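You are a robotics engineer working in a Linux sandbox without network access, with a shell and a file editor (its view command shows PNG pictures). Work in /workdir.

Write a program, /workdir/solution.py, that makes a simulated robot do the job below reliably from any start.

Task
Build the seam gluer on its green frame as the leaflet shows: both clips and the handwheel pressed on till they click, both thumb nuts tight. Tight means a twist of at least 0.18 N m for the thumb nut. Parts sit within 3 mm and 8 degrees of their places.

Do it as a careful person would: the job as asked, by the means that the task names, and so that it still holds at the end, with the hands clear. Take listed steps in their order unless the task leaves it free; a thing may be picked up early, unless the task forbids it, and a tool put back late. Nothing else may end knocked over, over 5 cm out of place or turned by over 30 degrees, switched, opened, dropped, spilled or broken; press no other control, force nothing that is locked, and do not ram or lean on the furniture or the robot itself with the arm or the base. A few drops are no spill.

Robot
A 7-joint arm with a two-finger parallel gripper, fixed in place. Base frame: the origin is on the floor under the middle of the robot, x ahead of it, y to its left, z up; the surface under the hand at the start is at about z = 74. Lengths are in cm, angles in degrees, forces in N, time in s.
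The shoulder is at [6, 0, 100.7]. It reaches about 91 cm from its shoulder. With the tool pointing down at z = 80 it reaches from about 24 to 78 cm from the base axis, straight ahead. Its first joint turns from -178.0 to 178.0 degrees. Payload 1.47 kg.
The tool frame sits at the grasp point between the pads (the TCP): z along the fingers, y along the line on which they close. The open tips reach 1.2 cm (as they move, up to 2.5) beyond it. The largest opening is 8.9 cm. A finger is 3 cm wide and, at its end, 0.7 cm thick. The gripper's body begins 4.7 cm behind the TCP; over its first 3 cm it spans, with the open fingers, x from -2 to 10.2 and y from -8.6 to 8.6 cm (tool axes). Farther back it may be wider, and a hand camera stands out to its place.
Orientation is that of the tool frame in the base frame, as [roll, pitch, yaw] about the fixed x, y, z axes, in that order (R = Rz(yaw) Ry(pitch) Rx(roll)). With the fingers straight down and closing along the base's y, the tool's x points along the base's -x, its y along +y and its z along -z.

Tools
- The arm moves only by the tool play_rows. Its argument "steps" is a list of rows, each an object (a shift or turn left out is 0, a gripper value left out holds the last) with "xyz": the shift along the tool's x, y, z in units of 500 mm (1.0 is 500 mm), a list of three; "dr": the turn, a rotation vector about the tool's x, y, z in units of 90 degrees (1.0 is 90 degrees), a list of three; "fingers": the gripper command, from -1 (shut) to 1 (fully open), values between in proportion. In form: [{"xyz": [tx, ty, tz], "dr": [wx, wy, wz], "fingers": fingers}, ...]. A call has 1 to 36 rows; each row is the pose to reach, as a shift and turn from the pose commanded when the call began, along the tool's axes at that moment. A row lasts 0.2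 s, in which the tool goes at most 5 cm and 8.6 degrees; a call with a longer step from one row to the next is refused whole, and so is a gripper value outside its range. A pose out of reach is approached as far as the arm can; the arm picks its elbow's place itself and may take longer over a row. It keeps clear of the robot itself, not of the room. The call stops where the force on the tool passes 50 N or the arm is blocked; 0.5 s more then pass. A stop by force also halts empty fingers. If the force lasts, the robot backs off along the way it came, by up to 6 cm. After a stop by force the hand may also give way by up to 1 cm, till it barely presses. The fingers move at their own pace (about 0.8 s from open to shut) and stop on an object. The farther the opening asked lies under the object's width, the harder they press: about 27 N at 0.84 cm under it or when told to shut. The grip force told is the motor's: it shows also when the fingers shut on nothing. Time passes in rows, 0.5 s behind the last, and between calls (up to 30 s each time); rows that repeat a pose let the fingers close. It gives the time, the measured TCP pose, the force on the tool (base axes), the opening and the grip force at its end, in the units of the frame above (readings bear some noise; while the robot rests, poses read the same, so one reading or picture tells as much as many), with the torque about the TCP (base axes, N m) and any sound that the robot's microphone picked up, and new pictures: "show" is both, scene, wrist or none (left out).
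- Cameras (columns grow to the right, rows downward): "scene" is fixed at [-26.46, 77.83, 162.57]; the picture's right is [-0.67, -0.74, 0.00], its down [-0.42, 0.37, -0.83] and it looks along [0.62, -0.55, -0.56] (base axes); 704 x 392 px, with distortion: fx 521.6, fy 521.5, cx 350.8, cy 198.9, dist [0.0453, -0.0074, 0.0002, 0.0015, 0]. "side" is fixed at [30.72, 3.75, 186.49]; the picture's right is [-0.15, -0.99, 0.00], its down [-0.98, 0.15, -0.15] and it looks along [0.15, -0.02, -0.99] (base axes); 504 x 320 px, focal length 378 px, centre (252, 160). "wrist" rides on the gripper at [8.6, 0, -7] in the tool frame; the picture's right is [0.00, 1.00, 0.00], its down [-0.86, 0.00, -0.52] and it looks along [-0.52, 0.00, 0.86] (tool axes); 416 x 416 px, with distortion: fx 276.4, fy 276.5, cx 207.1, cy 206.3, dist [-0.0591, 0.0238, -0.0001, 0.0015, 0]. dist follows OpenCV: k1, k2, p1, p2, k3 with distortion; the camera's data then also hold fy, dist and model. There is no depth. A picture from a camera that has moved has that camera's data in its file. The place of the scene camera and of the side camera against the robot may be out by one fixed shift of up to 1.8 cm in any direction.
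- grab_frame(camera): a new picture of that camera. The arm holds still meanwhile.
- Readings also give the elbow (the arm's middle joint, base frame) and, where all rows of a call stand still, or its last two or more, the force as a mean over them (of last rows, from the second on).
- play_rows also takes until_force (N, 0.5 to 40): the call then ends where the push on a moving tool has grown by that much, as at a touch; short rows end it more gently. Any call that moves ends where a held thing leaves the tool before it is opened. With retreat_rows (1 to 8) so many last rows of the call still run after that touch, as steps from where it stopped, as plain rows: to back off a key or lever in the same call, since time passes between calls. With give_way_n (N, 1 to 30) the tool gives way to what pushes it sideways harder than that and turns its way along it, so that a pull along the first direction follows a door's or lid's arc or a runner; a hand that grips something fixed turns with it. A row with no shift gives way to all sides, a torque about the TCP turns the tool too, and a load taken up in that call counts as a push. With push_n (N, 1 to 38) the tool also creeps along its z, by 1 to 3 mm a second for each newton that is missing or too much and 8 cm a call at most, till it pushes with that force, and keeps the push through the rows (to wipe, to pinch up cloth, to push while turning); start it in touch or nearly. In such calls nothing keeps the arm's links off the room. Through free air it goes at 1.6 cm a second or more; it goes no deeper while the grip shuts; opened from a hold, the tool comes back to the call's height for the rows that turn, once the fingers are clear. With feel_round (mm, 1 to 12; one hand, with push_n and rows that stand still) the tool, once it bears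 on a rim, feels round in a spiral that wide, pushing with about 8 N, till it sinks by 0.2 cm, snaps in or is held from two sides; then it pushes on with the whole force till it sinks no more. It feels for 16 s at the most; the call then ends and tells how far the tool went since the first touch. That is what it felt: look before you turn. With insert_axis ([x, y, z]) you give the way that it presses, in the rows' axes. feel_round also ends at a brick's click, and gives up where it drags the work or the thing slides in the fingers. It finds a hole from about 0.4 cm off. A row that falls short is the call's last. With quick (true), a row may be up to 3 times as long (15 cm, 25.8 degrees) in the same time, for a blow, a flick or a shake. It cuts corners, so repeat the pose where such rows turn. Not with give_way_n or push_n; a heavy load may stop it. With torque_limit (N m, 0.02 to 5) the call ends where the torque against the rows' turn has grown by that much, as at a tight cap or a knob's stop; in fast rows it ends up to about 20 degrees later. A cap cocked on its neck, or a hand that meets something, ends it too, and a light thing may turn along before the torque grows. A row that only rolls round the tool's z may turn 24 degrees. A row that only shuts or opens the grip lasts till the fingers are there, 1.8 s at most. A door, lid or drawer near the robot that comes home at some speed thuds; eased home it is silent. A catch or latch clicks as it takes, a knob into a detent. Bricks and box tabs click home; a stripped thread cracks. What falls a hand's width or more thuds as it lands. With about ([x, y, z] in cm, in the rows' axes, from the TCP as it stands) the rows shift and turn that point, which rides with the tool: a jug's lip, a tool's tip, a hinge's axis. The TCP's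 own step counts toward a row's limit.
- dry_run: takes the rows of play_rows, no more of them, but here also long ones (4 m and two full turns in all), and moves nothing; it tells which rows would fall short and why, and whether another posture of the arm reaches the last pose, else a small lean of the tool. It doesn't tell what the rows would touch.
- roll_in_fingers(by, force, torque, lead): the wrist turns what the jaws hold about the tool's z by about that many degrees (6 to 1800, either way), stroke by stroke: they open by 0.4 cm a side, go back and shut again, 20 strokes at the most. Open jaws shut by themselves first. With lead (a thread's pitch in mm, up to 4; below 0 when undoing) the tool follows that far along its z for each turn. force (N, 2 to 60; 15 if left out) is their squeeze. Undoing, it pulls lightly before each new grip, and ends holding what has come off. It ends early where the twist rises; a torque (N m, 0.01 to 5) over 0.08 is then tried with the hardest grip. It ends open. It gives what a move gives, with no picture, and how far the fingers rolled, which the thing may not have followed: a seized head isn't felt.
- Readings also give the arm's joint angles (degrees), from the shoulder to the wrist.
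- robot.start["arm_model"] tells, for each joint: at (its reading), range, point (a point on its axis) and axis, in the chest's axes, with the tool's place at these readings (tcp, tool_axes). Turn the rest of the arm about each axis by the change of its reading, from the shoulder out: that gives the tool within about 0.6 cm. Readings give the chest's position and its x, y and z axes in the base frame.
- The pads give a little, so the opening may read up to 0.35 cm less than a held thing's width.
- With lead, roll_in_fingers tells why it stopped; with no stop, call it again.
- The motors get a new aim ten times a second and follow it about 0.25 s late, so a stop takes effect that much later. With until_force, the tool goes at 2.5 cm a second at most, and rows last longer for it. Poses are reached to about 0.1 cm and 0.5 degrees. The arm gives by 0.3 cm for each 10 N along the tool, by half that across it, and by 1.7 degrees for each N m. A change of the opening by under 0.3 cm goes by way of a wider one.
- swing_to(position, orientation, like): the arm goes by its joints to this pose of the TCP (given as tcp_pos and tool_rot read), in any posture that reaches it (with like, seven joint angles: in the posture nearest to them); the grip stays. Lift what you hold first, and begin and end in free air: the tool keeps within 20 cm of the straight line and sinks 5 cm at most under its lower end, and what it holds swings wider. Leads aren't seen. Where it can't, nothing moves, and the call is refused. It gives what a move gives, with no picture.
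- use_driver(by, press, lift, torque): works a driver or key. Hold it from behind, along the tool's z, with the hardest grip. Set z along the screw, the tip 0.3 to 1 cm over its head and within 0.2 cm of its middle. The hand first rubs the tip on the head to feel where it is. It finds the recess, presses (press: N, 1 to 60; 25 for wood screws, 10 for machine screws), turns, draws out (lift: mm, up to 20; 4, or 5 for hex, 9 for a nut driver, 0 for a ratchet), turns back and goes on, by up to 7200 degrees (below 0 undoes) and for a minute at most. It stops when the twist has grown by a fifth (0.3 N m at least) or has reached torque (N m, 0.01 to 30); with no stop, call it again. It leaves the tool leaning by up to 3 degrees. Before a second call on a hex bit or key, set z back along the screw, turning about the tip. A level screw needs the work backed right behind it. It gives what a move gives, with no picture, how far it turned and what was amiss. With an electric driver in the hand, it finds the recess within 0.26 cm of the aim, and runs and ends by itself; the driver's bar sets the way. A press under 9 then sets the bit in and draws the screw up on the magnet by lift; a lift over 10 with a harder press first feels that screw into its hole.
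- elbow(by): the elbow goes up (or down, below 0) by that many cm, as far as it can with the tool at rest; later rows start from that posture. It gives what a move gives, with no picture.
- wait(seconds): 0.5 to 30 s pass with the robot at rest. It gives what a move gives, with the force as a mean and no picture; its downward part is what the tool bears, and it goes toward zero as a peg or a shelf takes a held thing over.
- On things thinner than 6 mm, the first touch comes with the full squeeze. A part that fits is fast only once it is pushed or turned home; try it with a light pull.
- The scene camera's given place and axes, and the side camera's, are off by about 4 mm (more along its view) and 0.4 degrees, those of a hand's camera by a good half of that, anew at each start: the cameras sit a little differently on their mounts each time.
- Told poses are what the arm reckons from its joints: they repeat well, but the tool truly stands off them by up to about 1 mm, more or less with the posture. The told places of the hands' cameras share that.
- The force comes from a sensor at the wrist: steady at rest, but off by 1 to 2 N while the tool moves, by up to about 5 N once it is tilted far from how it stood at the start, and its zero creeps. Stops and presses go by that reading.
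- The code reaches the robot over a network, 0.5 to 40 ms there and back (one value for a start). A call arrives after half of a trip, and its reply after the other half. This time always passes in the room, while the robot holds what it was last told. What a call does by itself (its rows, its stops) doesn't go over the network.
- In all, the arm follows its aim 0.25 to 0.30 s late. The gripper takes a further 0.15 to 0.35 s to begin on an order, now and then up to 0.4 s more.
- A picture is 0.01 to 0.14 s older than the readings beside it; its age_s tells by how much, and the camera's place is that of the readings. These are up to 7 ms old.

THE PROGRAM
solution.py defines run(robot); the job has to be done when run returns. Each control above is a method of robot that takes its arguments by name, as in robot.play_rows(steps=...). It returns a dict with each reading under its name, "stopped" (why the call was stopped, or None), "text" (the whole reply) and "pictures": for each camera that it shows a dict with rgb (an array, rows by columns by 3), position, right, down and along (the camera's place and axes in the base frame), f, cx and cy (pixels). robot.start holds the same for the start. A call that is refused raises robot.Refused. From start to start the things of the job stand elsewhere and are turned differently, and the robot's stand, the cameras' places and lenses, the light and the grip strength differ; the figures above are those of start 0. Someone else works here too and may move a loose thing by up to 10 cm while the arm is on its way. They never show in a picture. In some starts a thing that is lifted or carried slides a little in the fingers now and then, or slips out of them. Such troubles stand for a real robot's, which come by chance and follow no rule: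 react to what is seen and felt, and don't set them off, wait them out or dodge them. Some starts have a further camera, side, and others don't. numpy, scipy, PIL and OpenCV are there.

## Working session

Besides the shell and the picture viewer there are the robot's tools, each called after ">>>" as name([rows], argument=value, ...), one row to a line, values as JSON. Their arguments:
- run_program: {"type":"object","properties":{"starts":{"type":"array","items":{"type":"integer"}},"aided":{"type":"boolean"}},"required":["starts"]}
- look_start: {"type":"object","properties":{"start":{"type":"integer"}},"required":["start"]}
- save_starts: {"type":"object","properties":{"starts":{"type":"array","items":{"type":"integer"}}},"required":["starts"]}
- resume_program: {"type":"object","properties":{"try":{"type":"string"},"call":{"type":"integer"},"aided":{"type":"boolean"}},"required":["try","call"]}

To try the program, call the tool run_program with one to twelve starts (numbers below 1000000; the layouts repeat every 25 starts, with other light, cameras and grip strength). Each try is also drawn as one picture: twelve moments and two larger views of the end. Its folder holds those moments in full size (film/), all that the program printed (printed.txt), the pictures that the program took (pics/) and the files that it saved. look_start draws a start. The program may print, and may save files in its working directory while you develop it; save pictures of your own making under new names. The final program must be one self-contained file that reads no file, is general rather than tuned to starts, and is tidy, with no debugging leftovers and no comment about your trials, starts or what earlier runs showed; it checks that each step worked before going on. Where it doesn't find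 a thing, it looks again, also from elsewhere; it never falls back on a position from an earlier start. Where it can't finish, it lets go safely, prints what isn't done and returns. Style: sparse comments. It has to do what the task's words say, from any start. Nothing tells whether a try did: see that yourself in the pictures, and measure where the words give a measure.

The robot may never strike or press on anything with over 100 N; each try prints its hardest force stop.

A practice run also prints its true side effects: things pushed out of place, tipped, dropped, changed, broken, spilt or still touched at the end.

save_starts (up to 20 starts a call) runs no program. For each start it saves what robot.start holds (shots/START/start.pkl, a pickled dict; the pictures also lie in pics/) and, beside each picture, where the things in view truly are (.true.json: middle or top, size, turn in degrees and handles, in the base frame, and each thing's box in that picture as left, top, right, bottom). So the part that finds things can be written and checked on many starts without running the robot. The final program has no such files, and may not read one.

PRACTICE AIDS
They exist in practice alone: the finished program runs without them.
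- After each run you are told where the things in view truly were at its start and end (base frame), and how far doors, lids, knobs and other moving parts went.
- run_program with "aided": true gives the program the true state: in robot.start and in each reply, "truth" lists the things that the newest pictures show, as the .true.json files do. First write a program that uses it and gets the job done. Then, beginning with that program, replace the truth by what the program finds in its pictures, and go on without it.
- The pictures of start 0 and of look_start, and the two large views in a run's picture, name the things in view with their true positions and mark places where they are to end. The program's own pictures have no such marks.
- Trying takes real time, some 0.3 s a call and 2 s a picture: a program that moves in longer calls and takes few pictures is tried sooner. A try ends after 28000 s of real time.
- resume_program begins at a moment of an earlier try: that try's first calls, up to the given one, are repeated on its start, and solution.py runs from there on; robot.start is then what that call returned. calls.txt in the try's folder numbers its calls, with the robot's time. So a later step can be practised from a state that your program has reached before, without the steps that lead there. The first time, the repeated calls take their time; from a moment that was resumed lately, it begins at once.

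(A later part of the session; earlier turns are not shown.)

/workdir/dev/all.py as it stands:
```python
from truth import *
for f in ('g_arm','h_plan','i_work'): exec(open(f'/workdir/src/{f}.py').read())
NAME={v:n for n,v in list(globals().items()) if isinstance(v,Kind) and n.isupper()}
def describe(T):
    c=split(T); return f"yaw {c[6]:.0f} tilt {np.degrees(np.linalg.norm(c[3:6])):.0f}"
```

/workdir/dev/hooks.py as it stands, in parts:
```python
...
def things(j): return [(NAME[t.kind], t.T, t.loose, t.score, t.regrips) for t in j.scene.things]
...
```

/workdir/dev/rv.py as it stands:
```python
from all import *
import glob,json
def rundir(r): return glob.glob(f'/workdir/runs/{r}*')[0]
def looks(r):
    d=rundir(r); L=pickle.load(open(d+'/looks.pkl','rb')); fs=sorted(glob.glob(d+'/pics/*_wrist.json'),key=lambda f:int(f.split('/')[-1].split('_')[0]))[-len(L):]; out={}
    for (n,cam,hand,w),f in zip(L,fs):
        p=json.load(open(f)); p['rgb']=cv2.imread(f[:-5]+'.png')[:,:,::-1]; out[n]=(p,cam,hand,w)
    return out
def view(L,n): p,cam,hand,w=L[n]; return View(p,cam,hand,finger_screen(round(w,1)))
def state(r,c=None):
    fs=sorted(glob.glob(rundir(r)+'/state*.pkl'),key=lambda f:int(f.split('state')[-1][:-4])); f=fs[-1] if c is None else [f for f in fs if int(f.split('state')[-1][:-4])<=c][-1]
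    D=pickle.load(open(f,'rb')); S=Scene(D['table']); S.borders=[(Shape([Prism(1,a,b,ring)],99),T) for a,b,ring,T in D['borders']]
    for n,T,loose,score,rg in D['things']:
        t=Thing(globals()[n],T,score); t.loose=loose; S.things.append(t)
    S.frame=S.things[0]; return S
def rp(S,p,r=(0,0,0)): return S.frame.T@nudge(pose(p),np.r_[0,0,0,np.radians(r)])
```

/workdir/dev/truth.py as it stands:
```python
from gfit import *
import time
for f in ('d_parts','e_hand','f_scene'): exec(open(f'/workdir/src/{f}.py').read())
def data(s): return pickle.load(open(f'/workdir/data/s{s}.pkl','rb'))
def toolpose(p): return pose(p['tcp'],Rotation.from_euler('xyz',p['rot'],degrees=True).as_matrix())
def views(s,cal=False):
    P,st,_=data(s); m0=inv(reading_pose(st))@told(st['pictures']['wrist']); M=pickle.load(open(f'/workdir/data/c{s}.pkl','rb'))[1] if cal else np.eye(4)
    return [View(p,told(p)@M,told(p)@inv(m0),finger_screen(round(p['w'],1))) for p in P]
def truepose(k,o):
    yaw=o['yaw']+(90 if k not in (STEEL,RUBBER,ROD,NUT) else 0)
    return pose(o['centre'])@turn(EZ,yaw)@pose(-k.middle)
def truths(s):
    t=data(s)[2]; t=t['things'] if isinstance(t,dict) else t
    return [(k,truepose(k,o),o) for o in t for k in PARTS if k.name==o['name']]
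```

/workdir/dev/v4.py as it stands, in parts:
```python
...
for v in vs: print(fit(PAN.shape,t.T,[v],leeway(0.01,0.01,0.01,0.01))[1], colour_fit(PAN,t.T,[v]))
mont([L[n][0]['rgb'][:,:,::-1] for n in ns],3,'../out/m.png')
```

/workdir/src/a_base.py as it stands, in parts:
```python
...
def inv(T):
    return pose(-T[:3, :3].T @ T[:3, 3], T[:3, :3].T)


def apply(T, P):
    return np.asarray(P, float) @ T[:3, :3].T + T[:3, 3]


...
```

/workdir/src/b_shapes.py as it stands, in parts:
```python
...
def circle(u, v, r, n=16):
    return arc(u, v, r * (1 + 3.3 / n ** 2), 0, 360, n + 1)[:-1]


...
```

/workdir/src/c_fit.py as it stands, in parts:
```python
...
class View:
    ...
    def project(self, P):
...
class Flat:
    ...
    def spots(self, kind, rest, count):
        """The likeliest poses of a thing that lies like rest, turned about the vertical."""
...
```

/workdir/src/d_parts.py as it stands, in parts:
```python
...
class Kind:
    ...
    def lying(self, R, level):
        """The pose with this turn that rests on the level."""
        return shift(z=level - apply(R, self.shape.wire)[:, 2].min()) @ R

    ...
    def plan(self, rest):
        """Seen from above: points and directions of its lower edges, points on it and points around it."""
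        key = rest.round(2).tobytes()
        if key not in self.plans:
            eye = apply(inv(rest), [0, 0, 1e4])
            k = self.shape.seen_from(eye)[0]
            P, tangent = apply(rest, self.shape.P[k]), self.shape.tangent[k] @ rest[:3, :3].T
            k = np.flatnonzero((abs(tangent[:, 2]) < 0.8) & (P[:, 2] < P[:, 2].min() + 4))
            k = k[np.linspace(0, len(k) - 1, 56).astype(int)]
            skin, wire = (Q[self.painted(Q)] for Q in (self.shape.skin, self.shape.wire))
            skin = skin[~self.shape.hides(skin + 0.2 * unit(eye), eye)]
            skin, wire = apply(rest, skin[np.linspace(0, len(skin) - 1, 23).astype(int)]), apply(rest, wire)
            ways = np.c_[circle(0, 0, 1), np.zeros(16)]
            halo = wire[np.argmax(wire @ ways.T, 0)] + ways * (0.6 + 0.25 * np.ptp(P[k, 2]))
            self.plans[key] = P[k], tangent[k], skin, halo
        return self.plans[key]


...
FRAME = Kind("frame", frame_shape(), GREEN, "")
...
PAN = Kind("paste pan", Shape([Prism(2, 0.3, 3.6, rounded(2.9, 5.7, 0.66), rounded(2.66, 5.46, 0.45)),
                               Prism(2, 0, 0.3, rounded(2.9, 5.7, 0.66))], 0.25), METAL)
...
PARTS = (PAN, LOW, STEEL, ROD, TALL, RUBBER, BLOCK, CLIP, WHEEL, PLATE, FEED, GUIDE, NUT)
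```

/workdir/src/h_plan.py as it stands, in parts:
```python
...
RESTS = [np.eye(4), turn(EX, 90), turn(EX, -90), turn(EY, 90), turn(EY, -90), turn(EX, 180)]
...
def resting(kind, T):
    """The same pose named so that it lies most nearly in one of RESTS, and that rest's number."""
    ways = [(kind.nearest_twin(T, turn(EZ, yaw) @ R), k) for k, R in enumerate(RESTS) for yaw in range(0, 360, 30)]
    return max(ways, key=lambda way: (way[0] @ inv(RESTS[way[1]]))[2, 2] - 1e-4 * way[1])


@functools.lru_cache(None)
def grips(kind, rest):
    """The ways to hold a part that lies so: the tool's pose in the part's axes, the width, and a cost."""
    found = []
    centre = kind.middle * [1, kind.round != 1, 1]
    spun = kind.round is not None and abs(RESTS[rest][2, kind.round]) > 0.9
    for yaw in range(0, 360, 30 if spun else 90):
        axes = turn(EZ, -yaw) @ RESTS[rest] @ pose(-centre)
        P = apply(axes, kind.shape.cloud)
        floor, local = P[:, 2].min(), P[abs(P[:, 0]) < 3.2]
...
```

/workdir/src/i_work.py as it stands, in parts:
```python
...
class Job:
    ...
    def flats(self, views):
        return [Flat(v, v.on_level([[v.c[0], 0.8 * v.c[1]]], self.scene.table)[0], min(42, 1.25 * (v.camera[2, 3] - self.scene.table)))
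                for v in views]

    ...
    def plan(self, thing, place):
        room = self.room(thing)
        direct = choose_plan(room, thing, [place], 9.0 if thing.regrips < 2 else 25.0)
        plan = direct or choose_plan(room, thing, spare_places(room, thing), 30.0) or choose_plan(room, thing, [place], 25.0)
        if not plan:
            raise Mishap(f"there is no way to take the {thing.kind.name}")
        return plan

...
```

View /workdir/out/m.png

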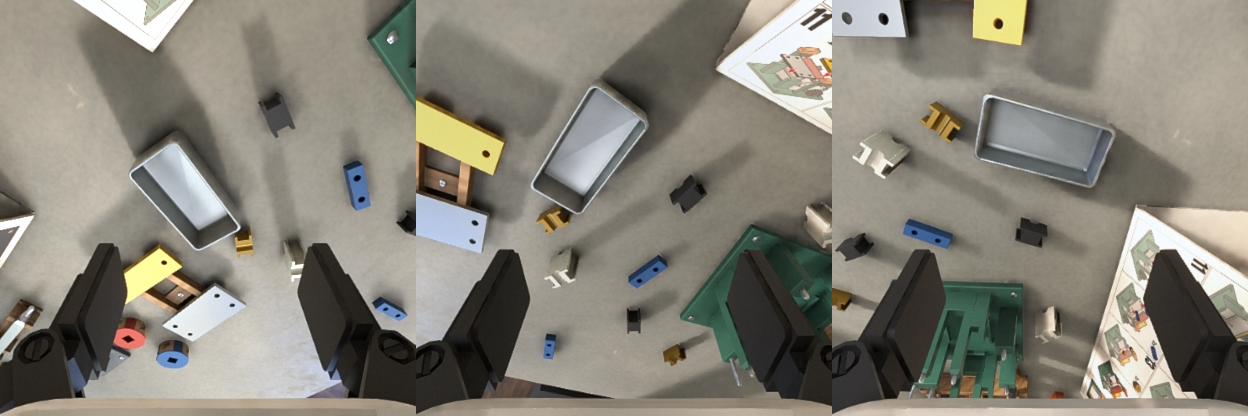

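```bash
cd /workdir/dev; export OMP_NUM_THREADS=1; cat > v5.py <<'E'
from rv import *
L=looks('015_start1'); S=state('015_start1'); pan=[t for t in S.things if t.kind is PAN][0]; S.things.remove(pan)
vs=[view(L,n) for n in (44,46,48)]
J=Job.__new__(Job); J.scene=S; F=J.flats(vs)
for f in F:
    print('flat',f.xy[0,0],f.xy[-1,-1])
    for k,R in enumerate(RESTS):
        if resting(PAN,R)[1]==k: print(k,[(round(float(s),2),apply(T,PAN.middle).round(0)[:2].tolist()) for s,T in f.spots(PAN,PAN.lying(R,S.table),4)])
    uv=f.view.project(np.array([[67.3,27.6,74.3],[67.3,29,74.3],[65,27.6,74.3]])).astype(int); print(f.view.tint[uv[:,1],uv[:,0]])
E
python v5.py
```

```text
flat [33.664 -8.853] [100.664  58.147]
0 [(0.64, [67.0, 27.0]), (0.38, [65.0, 28.0]), (0.26, [68.0, 33.0]), (0.25, [69.0, 22.0])]
1 [(0.93, [57.0, 43.0]), (0.93, [53.0, 41.0]), (0.92, [58.0, 46.0]), (0.91, [53.0, 43.0])]
3 [(0.81, [66.0, 28.0]), (0.77, [65.0, 24.0]), (0.72, [57.0, 42.0]), (0.71, [67.0, 28.0])]
5 [(0.64, [67.0, 27.0]), (0.47, [67.0, 26.0]), (0.43, [55.0, 39.0]), (0.42, [69.0, 25.0])]
[[ 0.448 -0.076 -0.117]
 [ 0.342 -0.073 -0.12 ]
 [ 0.48  -0.075 -0.107]]
flat [33.027 -9.64 ] [99.527 56.86 ]
0 [(0.57, [67.0, 28.0]), (0.43, [65.0, 28.0]), (0.3, [70.0, 24.0]), (0.29, [80.0, 15.0])]
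1 [(0.87, [52.0, 9.0]), (0.87, [51.0, 5.0]), (0.86, [71.0, 26.0]), (0.83, [74.0, 26.0])]
3 [(0.75, [42.0, -1.0]), (0.72, [76.0, 14.0]), (0.72, [64.0, 23.0]), (0.71, [66.0, 23.0])]
5 [(0.53, [68.0, 27.0]), (0.42, [69.0, 27.0]), (0.31, [61.0, 13.0]), (0.31, [57.0, 13.0])]
[[ 0.232 -0.061 -0.114]
 [ 0.15  -0.059 -0.114]
 [ 0.343 -0.064 -0.11 ]]
flat [33.876 -9.091] [100.376  57.409]
0 [(0.47, [67.0, 28.0]), (0.28, [73.0, -1.0]), (0.27, [73.0, 6.0]), (0.27, [73.0, 1.0])]
1 [(0.85, [79.0, -1.0]), (0.83, [55.0, -2.0]), (0.83, [75.0, -2.0]), (0.81, [76.0, 11.0])]
3 [(0.83, [76.0, 6.0]), (0.82, [75.0, 1.0]), (0.82, [76.0, 12.0]), (0.79, [76.0, 8.0])]
5 [(0.5, [67.0, 28.0]), (0.41, [73.0, 6.0]), (0.4, [73.0, 4.0]), (0.38, [62.0, 14.0])]
[[ 0.154 -0.062 -0.096]
 [ 0.046 -0.062 -0.096]
 [ 0.162 -0.062 -0.098]]
```

```bash
cd /workdir/dev; export OMP_NUM_THREADS=1; cat > v6.py <<'E'
from all import *
im=np.full((13*90,6*150,3),255,np.uint8)
for i,kind in enumerate(PARTS):
    for k,R in enumerate(RESTS):
        if resting(kind,R)[1]==k:
            P,t,skin,halo=kind.plan(kind.lying(R,0)); c=P.mean(0); s=min(18,40/np.abs(P-c)[:,1].max(),70/np.abs(P-c)[:,0].max())
            for p in P: cv2.circle(im,(int(75+150*k+s*(p-c)[0]),int(45+90*i+s*(p-c)[1])),1,(0,0,255),-1)
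            for p in skin: cv2.circle(im,(int(75+150*k+s*(p-c)[0]),int(45+90*i+s*(p-c)[1])),1,(255,0,0),-1)
            cv2.putText(im,f"{NAME[kind][:3]} {P[:,2].min():.1f}-{P[:,2].max():.1f}",(150*k,90*i+10),0,0.35,(0,0,0))
cv2.imwrite('../out/m.png',im)
E
python v6.py
```

```text
Traceback (most recent call last):
  File "/workdir/dev/v6.py", line 6, in <module>
    P,t,skin,halo=kind.plan(kind.lying(R,0)); c=P.mean(0); s=min(18,40/np.abs(P-c)[:,1].max(),70/np.abs(P-c)[:,0].max())
                  ~~~~~~~~~^^^^^^^^^^^^^^^^^
  File "<string>", line 88, in plan
IndexError: index 0 is out of bounds for axis 0 with size 0
```

View /workdir/out/m.png

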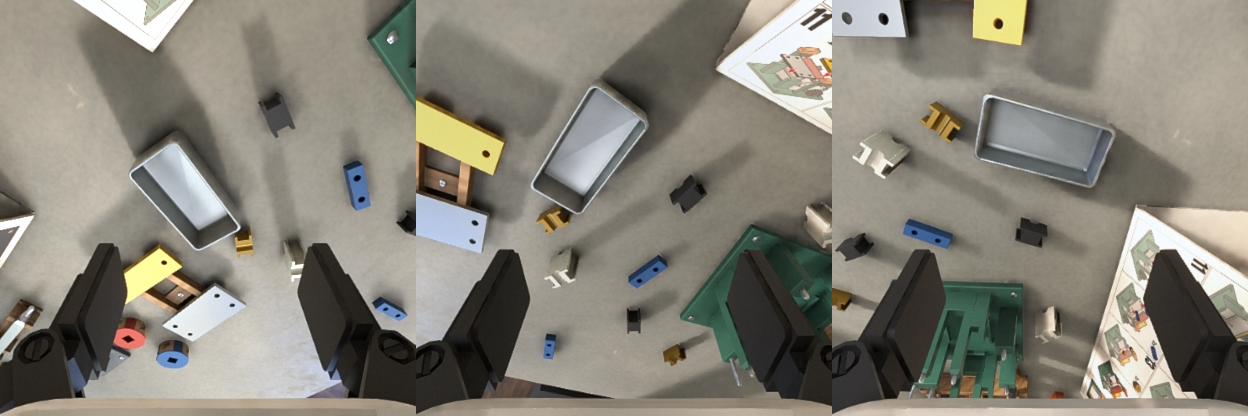

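```bash
cd /workdir; export OMP_NUM_THREADS=1; python - <<'E'
p='src/d_parts.py'; s=open(p).read()
s=s.replace('''            eye = apply(inv(rest), [0, 0, 1e4])
''','''            eye = apply(inv(rest), [60, 50, 1e4])
''')
s=s.replace("(P[:, 2] < P[:, 2].min() + 4))","(P[:, 2] < P[:, 2].min() + (4 if self is FRAME else 7)))")
open(p,'w').write(s)
p='src/h_plan.py'; s=open(p).read()
s=s.replace('''@functools.lru_cache(None)
def grips(''','''@functools.lru_cache(None)
def steady_rests(kind):
    """The different ways in which it can lie, without those in which it would topple."""
    sizes = [abs(R[:3, :3] @ (kind.shape.high - kind.shape.low)) for R in RESTS]
    return [R for k, (R, size) in enumerate(zip(RESTS, sizes)) if resting(kind, R)[1] == k and size[2] < 2.2 * size[:2].min()]


@functools.lru_cache(None)
def grips(''')
open(p,'w').write(s)
E
cd dev; sed -i 's/if resting(kind,R)\[1\]==k:/if any(R is Q for Q in steady_rests(kind)):/' v6.py; python v6.py
```

```text
(no output)
```

View /workdir/out/m.png

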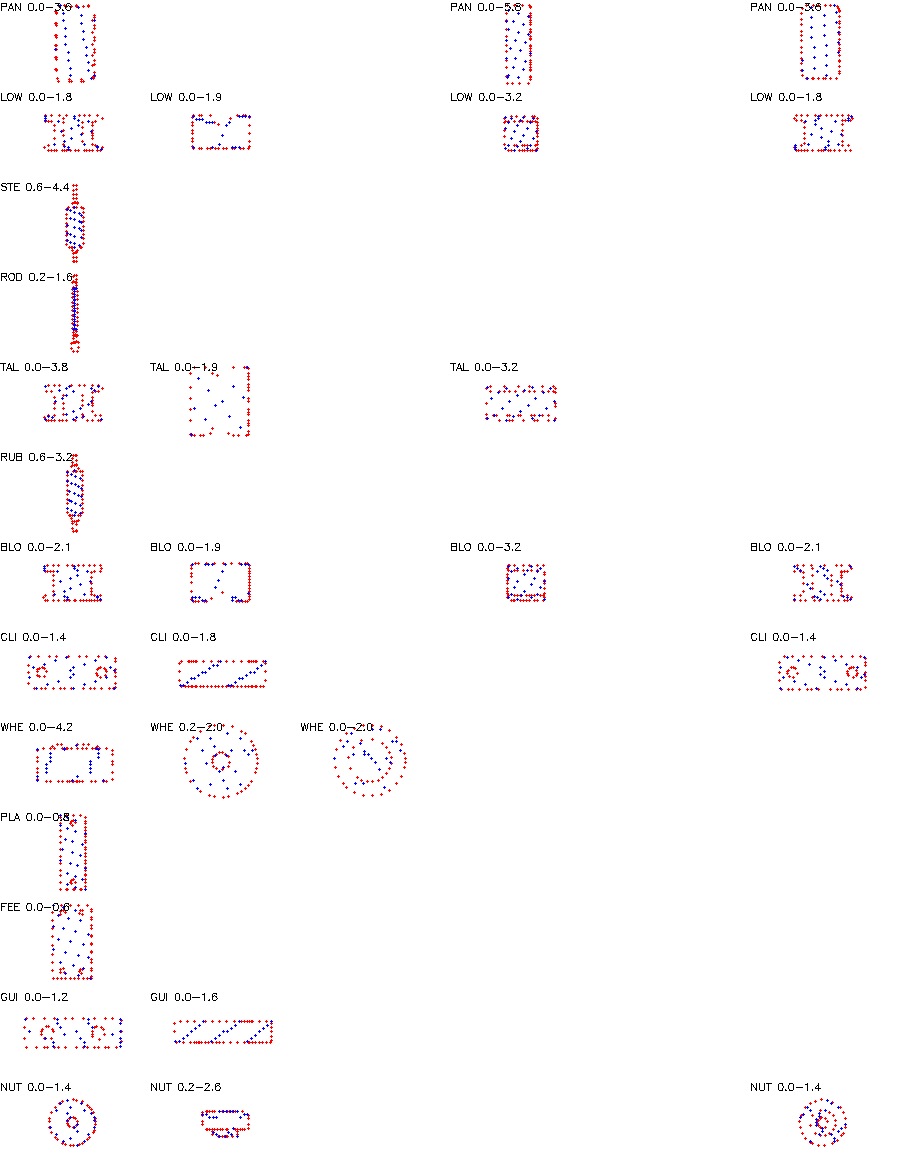

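```bash
cd /workdir; ls; ls src dev; wc -l src/*.py; cat src/a_base.py src/b_shapes.py
```

```text
data
dev
out
pics
runs
shots
solution.py
src
src_old
start0
dev:
all.py
build.py
e1.py
e2.py
e3.py
e4.py
frame.pkl
g_fing.py
g_fix.py
g_frame.py
g_parts.py
geo.py
gfit.py
hooks.py
lg.sh
mont.py
mosaic.py
o1
o2
p1.py
p2.py
q.py
rv.py
sm.sh
survey.py
t1.py
t10.py
t11.py
t2.py
t3.py
t4.py
t4b.py
t5.py
t6.py
t7.py
t8.py
t9.py
truth.py
v1.py
v2.py
v3.py
v4.py
v5.py
v6.py
xlib.py

src:
a_base.py
b_shapes.py
c_fit.py
d_parts.py
e_hand.py
f_scene.py
g_arm.py
h_plan.py
i_work.py
   80 src/a_base.py
  131 src/b_shapes.py
  233 src/c_fit.py
  132 src/d_parts.py
   33 src/e_hand.py
  184 src/f_scene.py
  152 src/g_arm.py
  197 src/h_plan.py
  370 src/i_work.py
 1512 total
"""Builds the seam gluer. Lengths are in cm, angles in degrees, poses are 4 x 4 matrices."""
import bisect
import collections
import copy
import functools
import itertools
import re

import cv2
import numpy as np
from scipy import ndimage
from scipy.spatial import cKDTree
from scipy.spatial.transform import Rotation

EX, EY, EZ = np.eye(3)


# ---------------------------------------------------------------- poses

def pose(p=(0, 0, 0), R=None):
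    T = np.eye(4)
    T[:3, 3] = p
    if R is not None:
        T[:3, :3] = R
    return T


def shift(x=0.0, y=0.0, z=0.0):
    return pose((x, y, z))


def raised(T, by):
    return shift(z=by) @ T


def turn(axis, degrees):
    return pose(R=cv2.Rodrigues(np.radians(degrees) * np.asarray(axis, float))[0])


def inv(T):
    return pose(-T[:3, :3].T @ T[:3, 3], T[:3, :3].T)


def apply(T, P):
    return np.asarray(P, float) @ T[:3, :3].T + T[:3, 3]


def rotvec(R):
    return Rotation.from_matrix(R[:3, :3]).as_rotvec()


def angle(A, B):
    return np.degrees(2 * np.arcsin(min(np.linalg.norm(A[:3, :3] - B[:3, :3]) / 8 ** 0.5, 1)))


def gap(A, B):
    return np.linalg.norm(A[:3, 3] - B[:3, 3])


def heading(v):
    return np.degrees(np.arctan2(v[1], v[0]))


def wrap(a):
    return (a + 180) % 360 - 180


def unit(v):
    return v / np.maximum(np.linalg.norm(v, axis=-1, keepdims=True), 1e-9)


def nudge(T, d):
    """T shifted by d[:3] and turned about its own origin by d[3:] (radians)."""
    return pose(T[:3, 3] + d[:3], cv2.Rodrigues(np.asarray(d[3:], float))[0] @ T[:3, :3])


def reading_pose(reply):
    return pose(reply["tcp_pos"], Rotation.from_euler("xyz", reply["tool_rot"], degrees=True).as_matrix())


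# ---------------------------------------------------------------- shapes

def rect(u0, u1, v0, v1):
    return [(u0, v0), (u1, v0), (u1, v1), (u0, v1)]


def arc(u, v, r, a0, a1, n):
    return [(u + r * np.cos(a), v + r * np.sin(a)) for a in np.radians(np.linspace(a0, a1, n))]


def circle(u, v, r, n=16):
    return arc(u, v, r * (1 + 3.3 / n ** 2), 0, 360, n + 1)[:-1]


class Prism:
    """An outline with holes, drawn out along one axis; the outline uses the other two in their order."""

    def __init__(self, axis, lo, hi, outline, *holes):
        self.order = [a for a in range(3) if a != axis] + [axis]
        self.lo, self.hi = min(lo, hi), max(lo, hi)
        self.rings = []
        for k, ring in enumerate((outline,) + holes):
            ring = np.array(ring, float)
            after = np.roll(ring, -1, 0)
            area = np.sum(ring[:, 0] * after[:, 1] - ring[:, 1] * after[:, 0])
            self.rings.append(ring if (area > 0) == (k == 0) else ring[::-1])
        self.a = np.vstack(self.rings)
        self.d = np.vstack([np.roll(r, -1, 0) - r for r in self.rings])
        self.low = self.lift([*self.a.min(0), self.lo])
        self.high = self.lift([*self.a.max(0), self.hi])

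    def lift(self, P):
        return np.asarray(P, float)[..., np.argsort(self.order)]

    def covers(self, uv):
        s = (uv[:, 1:2] - self.a[:, 1]) / np.where(self.d[:, 1] == 0, 1e-12, self.d[:, 1])
        return ((s >= 0) & (s < 1) & (self.a[:, 0] + s * self.d[:, 0] > uv[:, :1])).sum(1) % 2 == 1

    def contains(self, P):
        out = np.all((P > self.low) & (P < self.high), 1)
        out[out] = self.covers(P[out][:, self.order[:2]])
        return out

    def hides(self, P, eye):
        D = eye - P
        D = np.where(np.abs(D) < 1e-9, 1e-9, D)
        t0, t1 = (self.low - P) / D, (self.high - P) / D
        near, far = np.maximum(np.minimum(t0, t1).max(1), 0), np.minimum(np.maximum(t0, t1).min(1), 1)
        out = near < far
        if out.any():
            p, d, near, far = P[out][:, self.order[:2]], D[out][:, self.order[:2]], near[out, None], far[out, None]
            wu, wv = self.a[:, 0] - p[:, :1], self.a[:, 1] - p[:, 1:]
            det = d[:, :1] * self.d[:, 1] - d[:, 1:] * self.d[:, 0] + 1e-12
            t, s = (wu * self.d[:, 1] - wv * self.d[:, 0]) / det, (wu * d[:, 1:] - wv * d[:, :1]) / det
            out[out] = ((t > near) & (t < far) & (s >= 0) & (s <= 1)).any(1) | self.covers(p + d * (near + far) / 2)
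        return out

    def edges(self):
        """Each edge as its two ends and the normals of its two faces."""
        for ring in self.rings:
            d = unit(np.roll(ring, -1, 0) - ring)
            normal = np.c_[d[:, 1], -d[:, 0], 0 * d[:, 0]]
            for k, a in enumerate(ring):
                b = ring[(k + 1) % len(ring)]
                yield self.lift([[*a, self.lo], [*b, self.lo], normal[k], -EZ])
                yield self.lift([[*a, self.hi], [*b, self.hi], normal[k], EZ])
                yield self.lift([[*a, self.lo], [*a, self.hi], normal[k], normal[k - 1]])


def box(x0, x1, y0, y1, z0, z1):
    return Prism(2, z0, z1, rect(x0, x1, y0, y1))


def spindle(*steps):
    """Round steps (radius, from, to) along y."""
    return [Prism(1, a, b, circle(0, 0, r, 24)) for r, a, b in steps]


class Shape:
    """A union of prisms, with points along its edges; mute picks points that aren't to be matched."""

    def __init__(self, prisms, step=0.2, mute=None):
        self.prisms = prisms
        self.low = np.min([p.low for p in prisms], 0)
        self.high = np.max([p.high for p in prisms], 0)
        rows = []
        for a, b, n1, n2 in itertools.chain(*(p.edges() for p in prisms)):
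            n = max(1, int(np.linalg.norm(b - a) / step))
            rows += [(a + (b - a) * (k + 0.5) / n, unit(b - a), n1, n2) for k in range(n)]
        P, tangent, n1, n2 = np.array(rows).transpose(1, 0, 2)
        sharp = np.sum(n1 * n2, 1) < 0.8
        ahead, side1, side2 = (self.contains(P + 0.02 * d) for d in (n1 + n2, n1 - n2, n2 - n1))
        keep = np.where(sharp, np.where(ahead, ~(side1 & side2), side1 == side2), ~ahead)
        self.wire = P[keep]
        if mute:
            keep &= ~mute(P)
        fold = (sharp & ahead)[:, None]
        out = np.where(fold & side1[:, None], n2 - n1, np.where(fold & side2[:, None], n1 - n2, n1 + n2))
        self.P, self.tangent, self.n1, self.n2 = P[keep], tangent[keep], n1[keep], n2[keep]
        self.sharp, self.outside = sharp[keep], (P + 0.02 * out)[keep]

    def skin(self):
        """Points just under the surface, about evenly spread."""
        step = np.clip(np.linalg.norm(self.high - self.low) / 25, 0.2, 0.4)
        P = np.vstack([np.stack(np.meshgrid(*(np.linspace(a + 0.04, b - 0.04, int((b - a) / step) + 2)
                                              for a, b in zip(p.low, p.high))), -1).reshape(-1, 3) for p in self.prisms])
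        P = P[self.contains(P)]
        return P[~np.all([self.contains(P + s * 0.7 * step * e) for e in np.eye(3) for s in (1, -1)], 0)]

    def cloud(self):
        return np.vstack([self.wire, self.skin])

    def contains(self, P):
        return np.any([p.contains(P) for p in self.prisms], 0)

    def hides(self, P, eye):
        out = np.zeros(len(P), bool)
        for prism in self.prisms:
            out |= prism.hides(P, eye)
        return out

    def seen_from(self, eye):
        """The edge points in sight, and which of them lie on the outline."""
        f1, f2 = (np.sum(n * (eye - self.P), 1) > 0 for n in (self.n1, self.n2))
        k = np.flatnonzero(np.where(self.sharp, f1 | f2, f1 != f2))
        k = k[~self.hides(self.outside[k], eye)]
        return k, (f1 != f2)[k]
```

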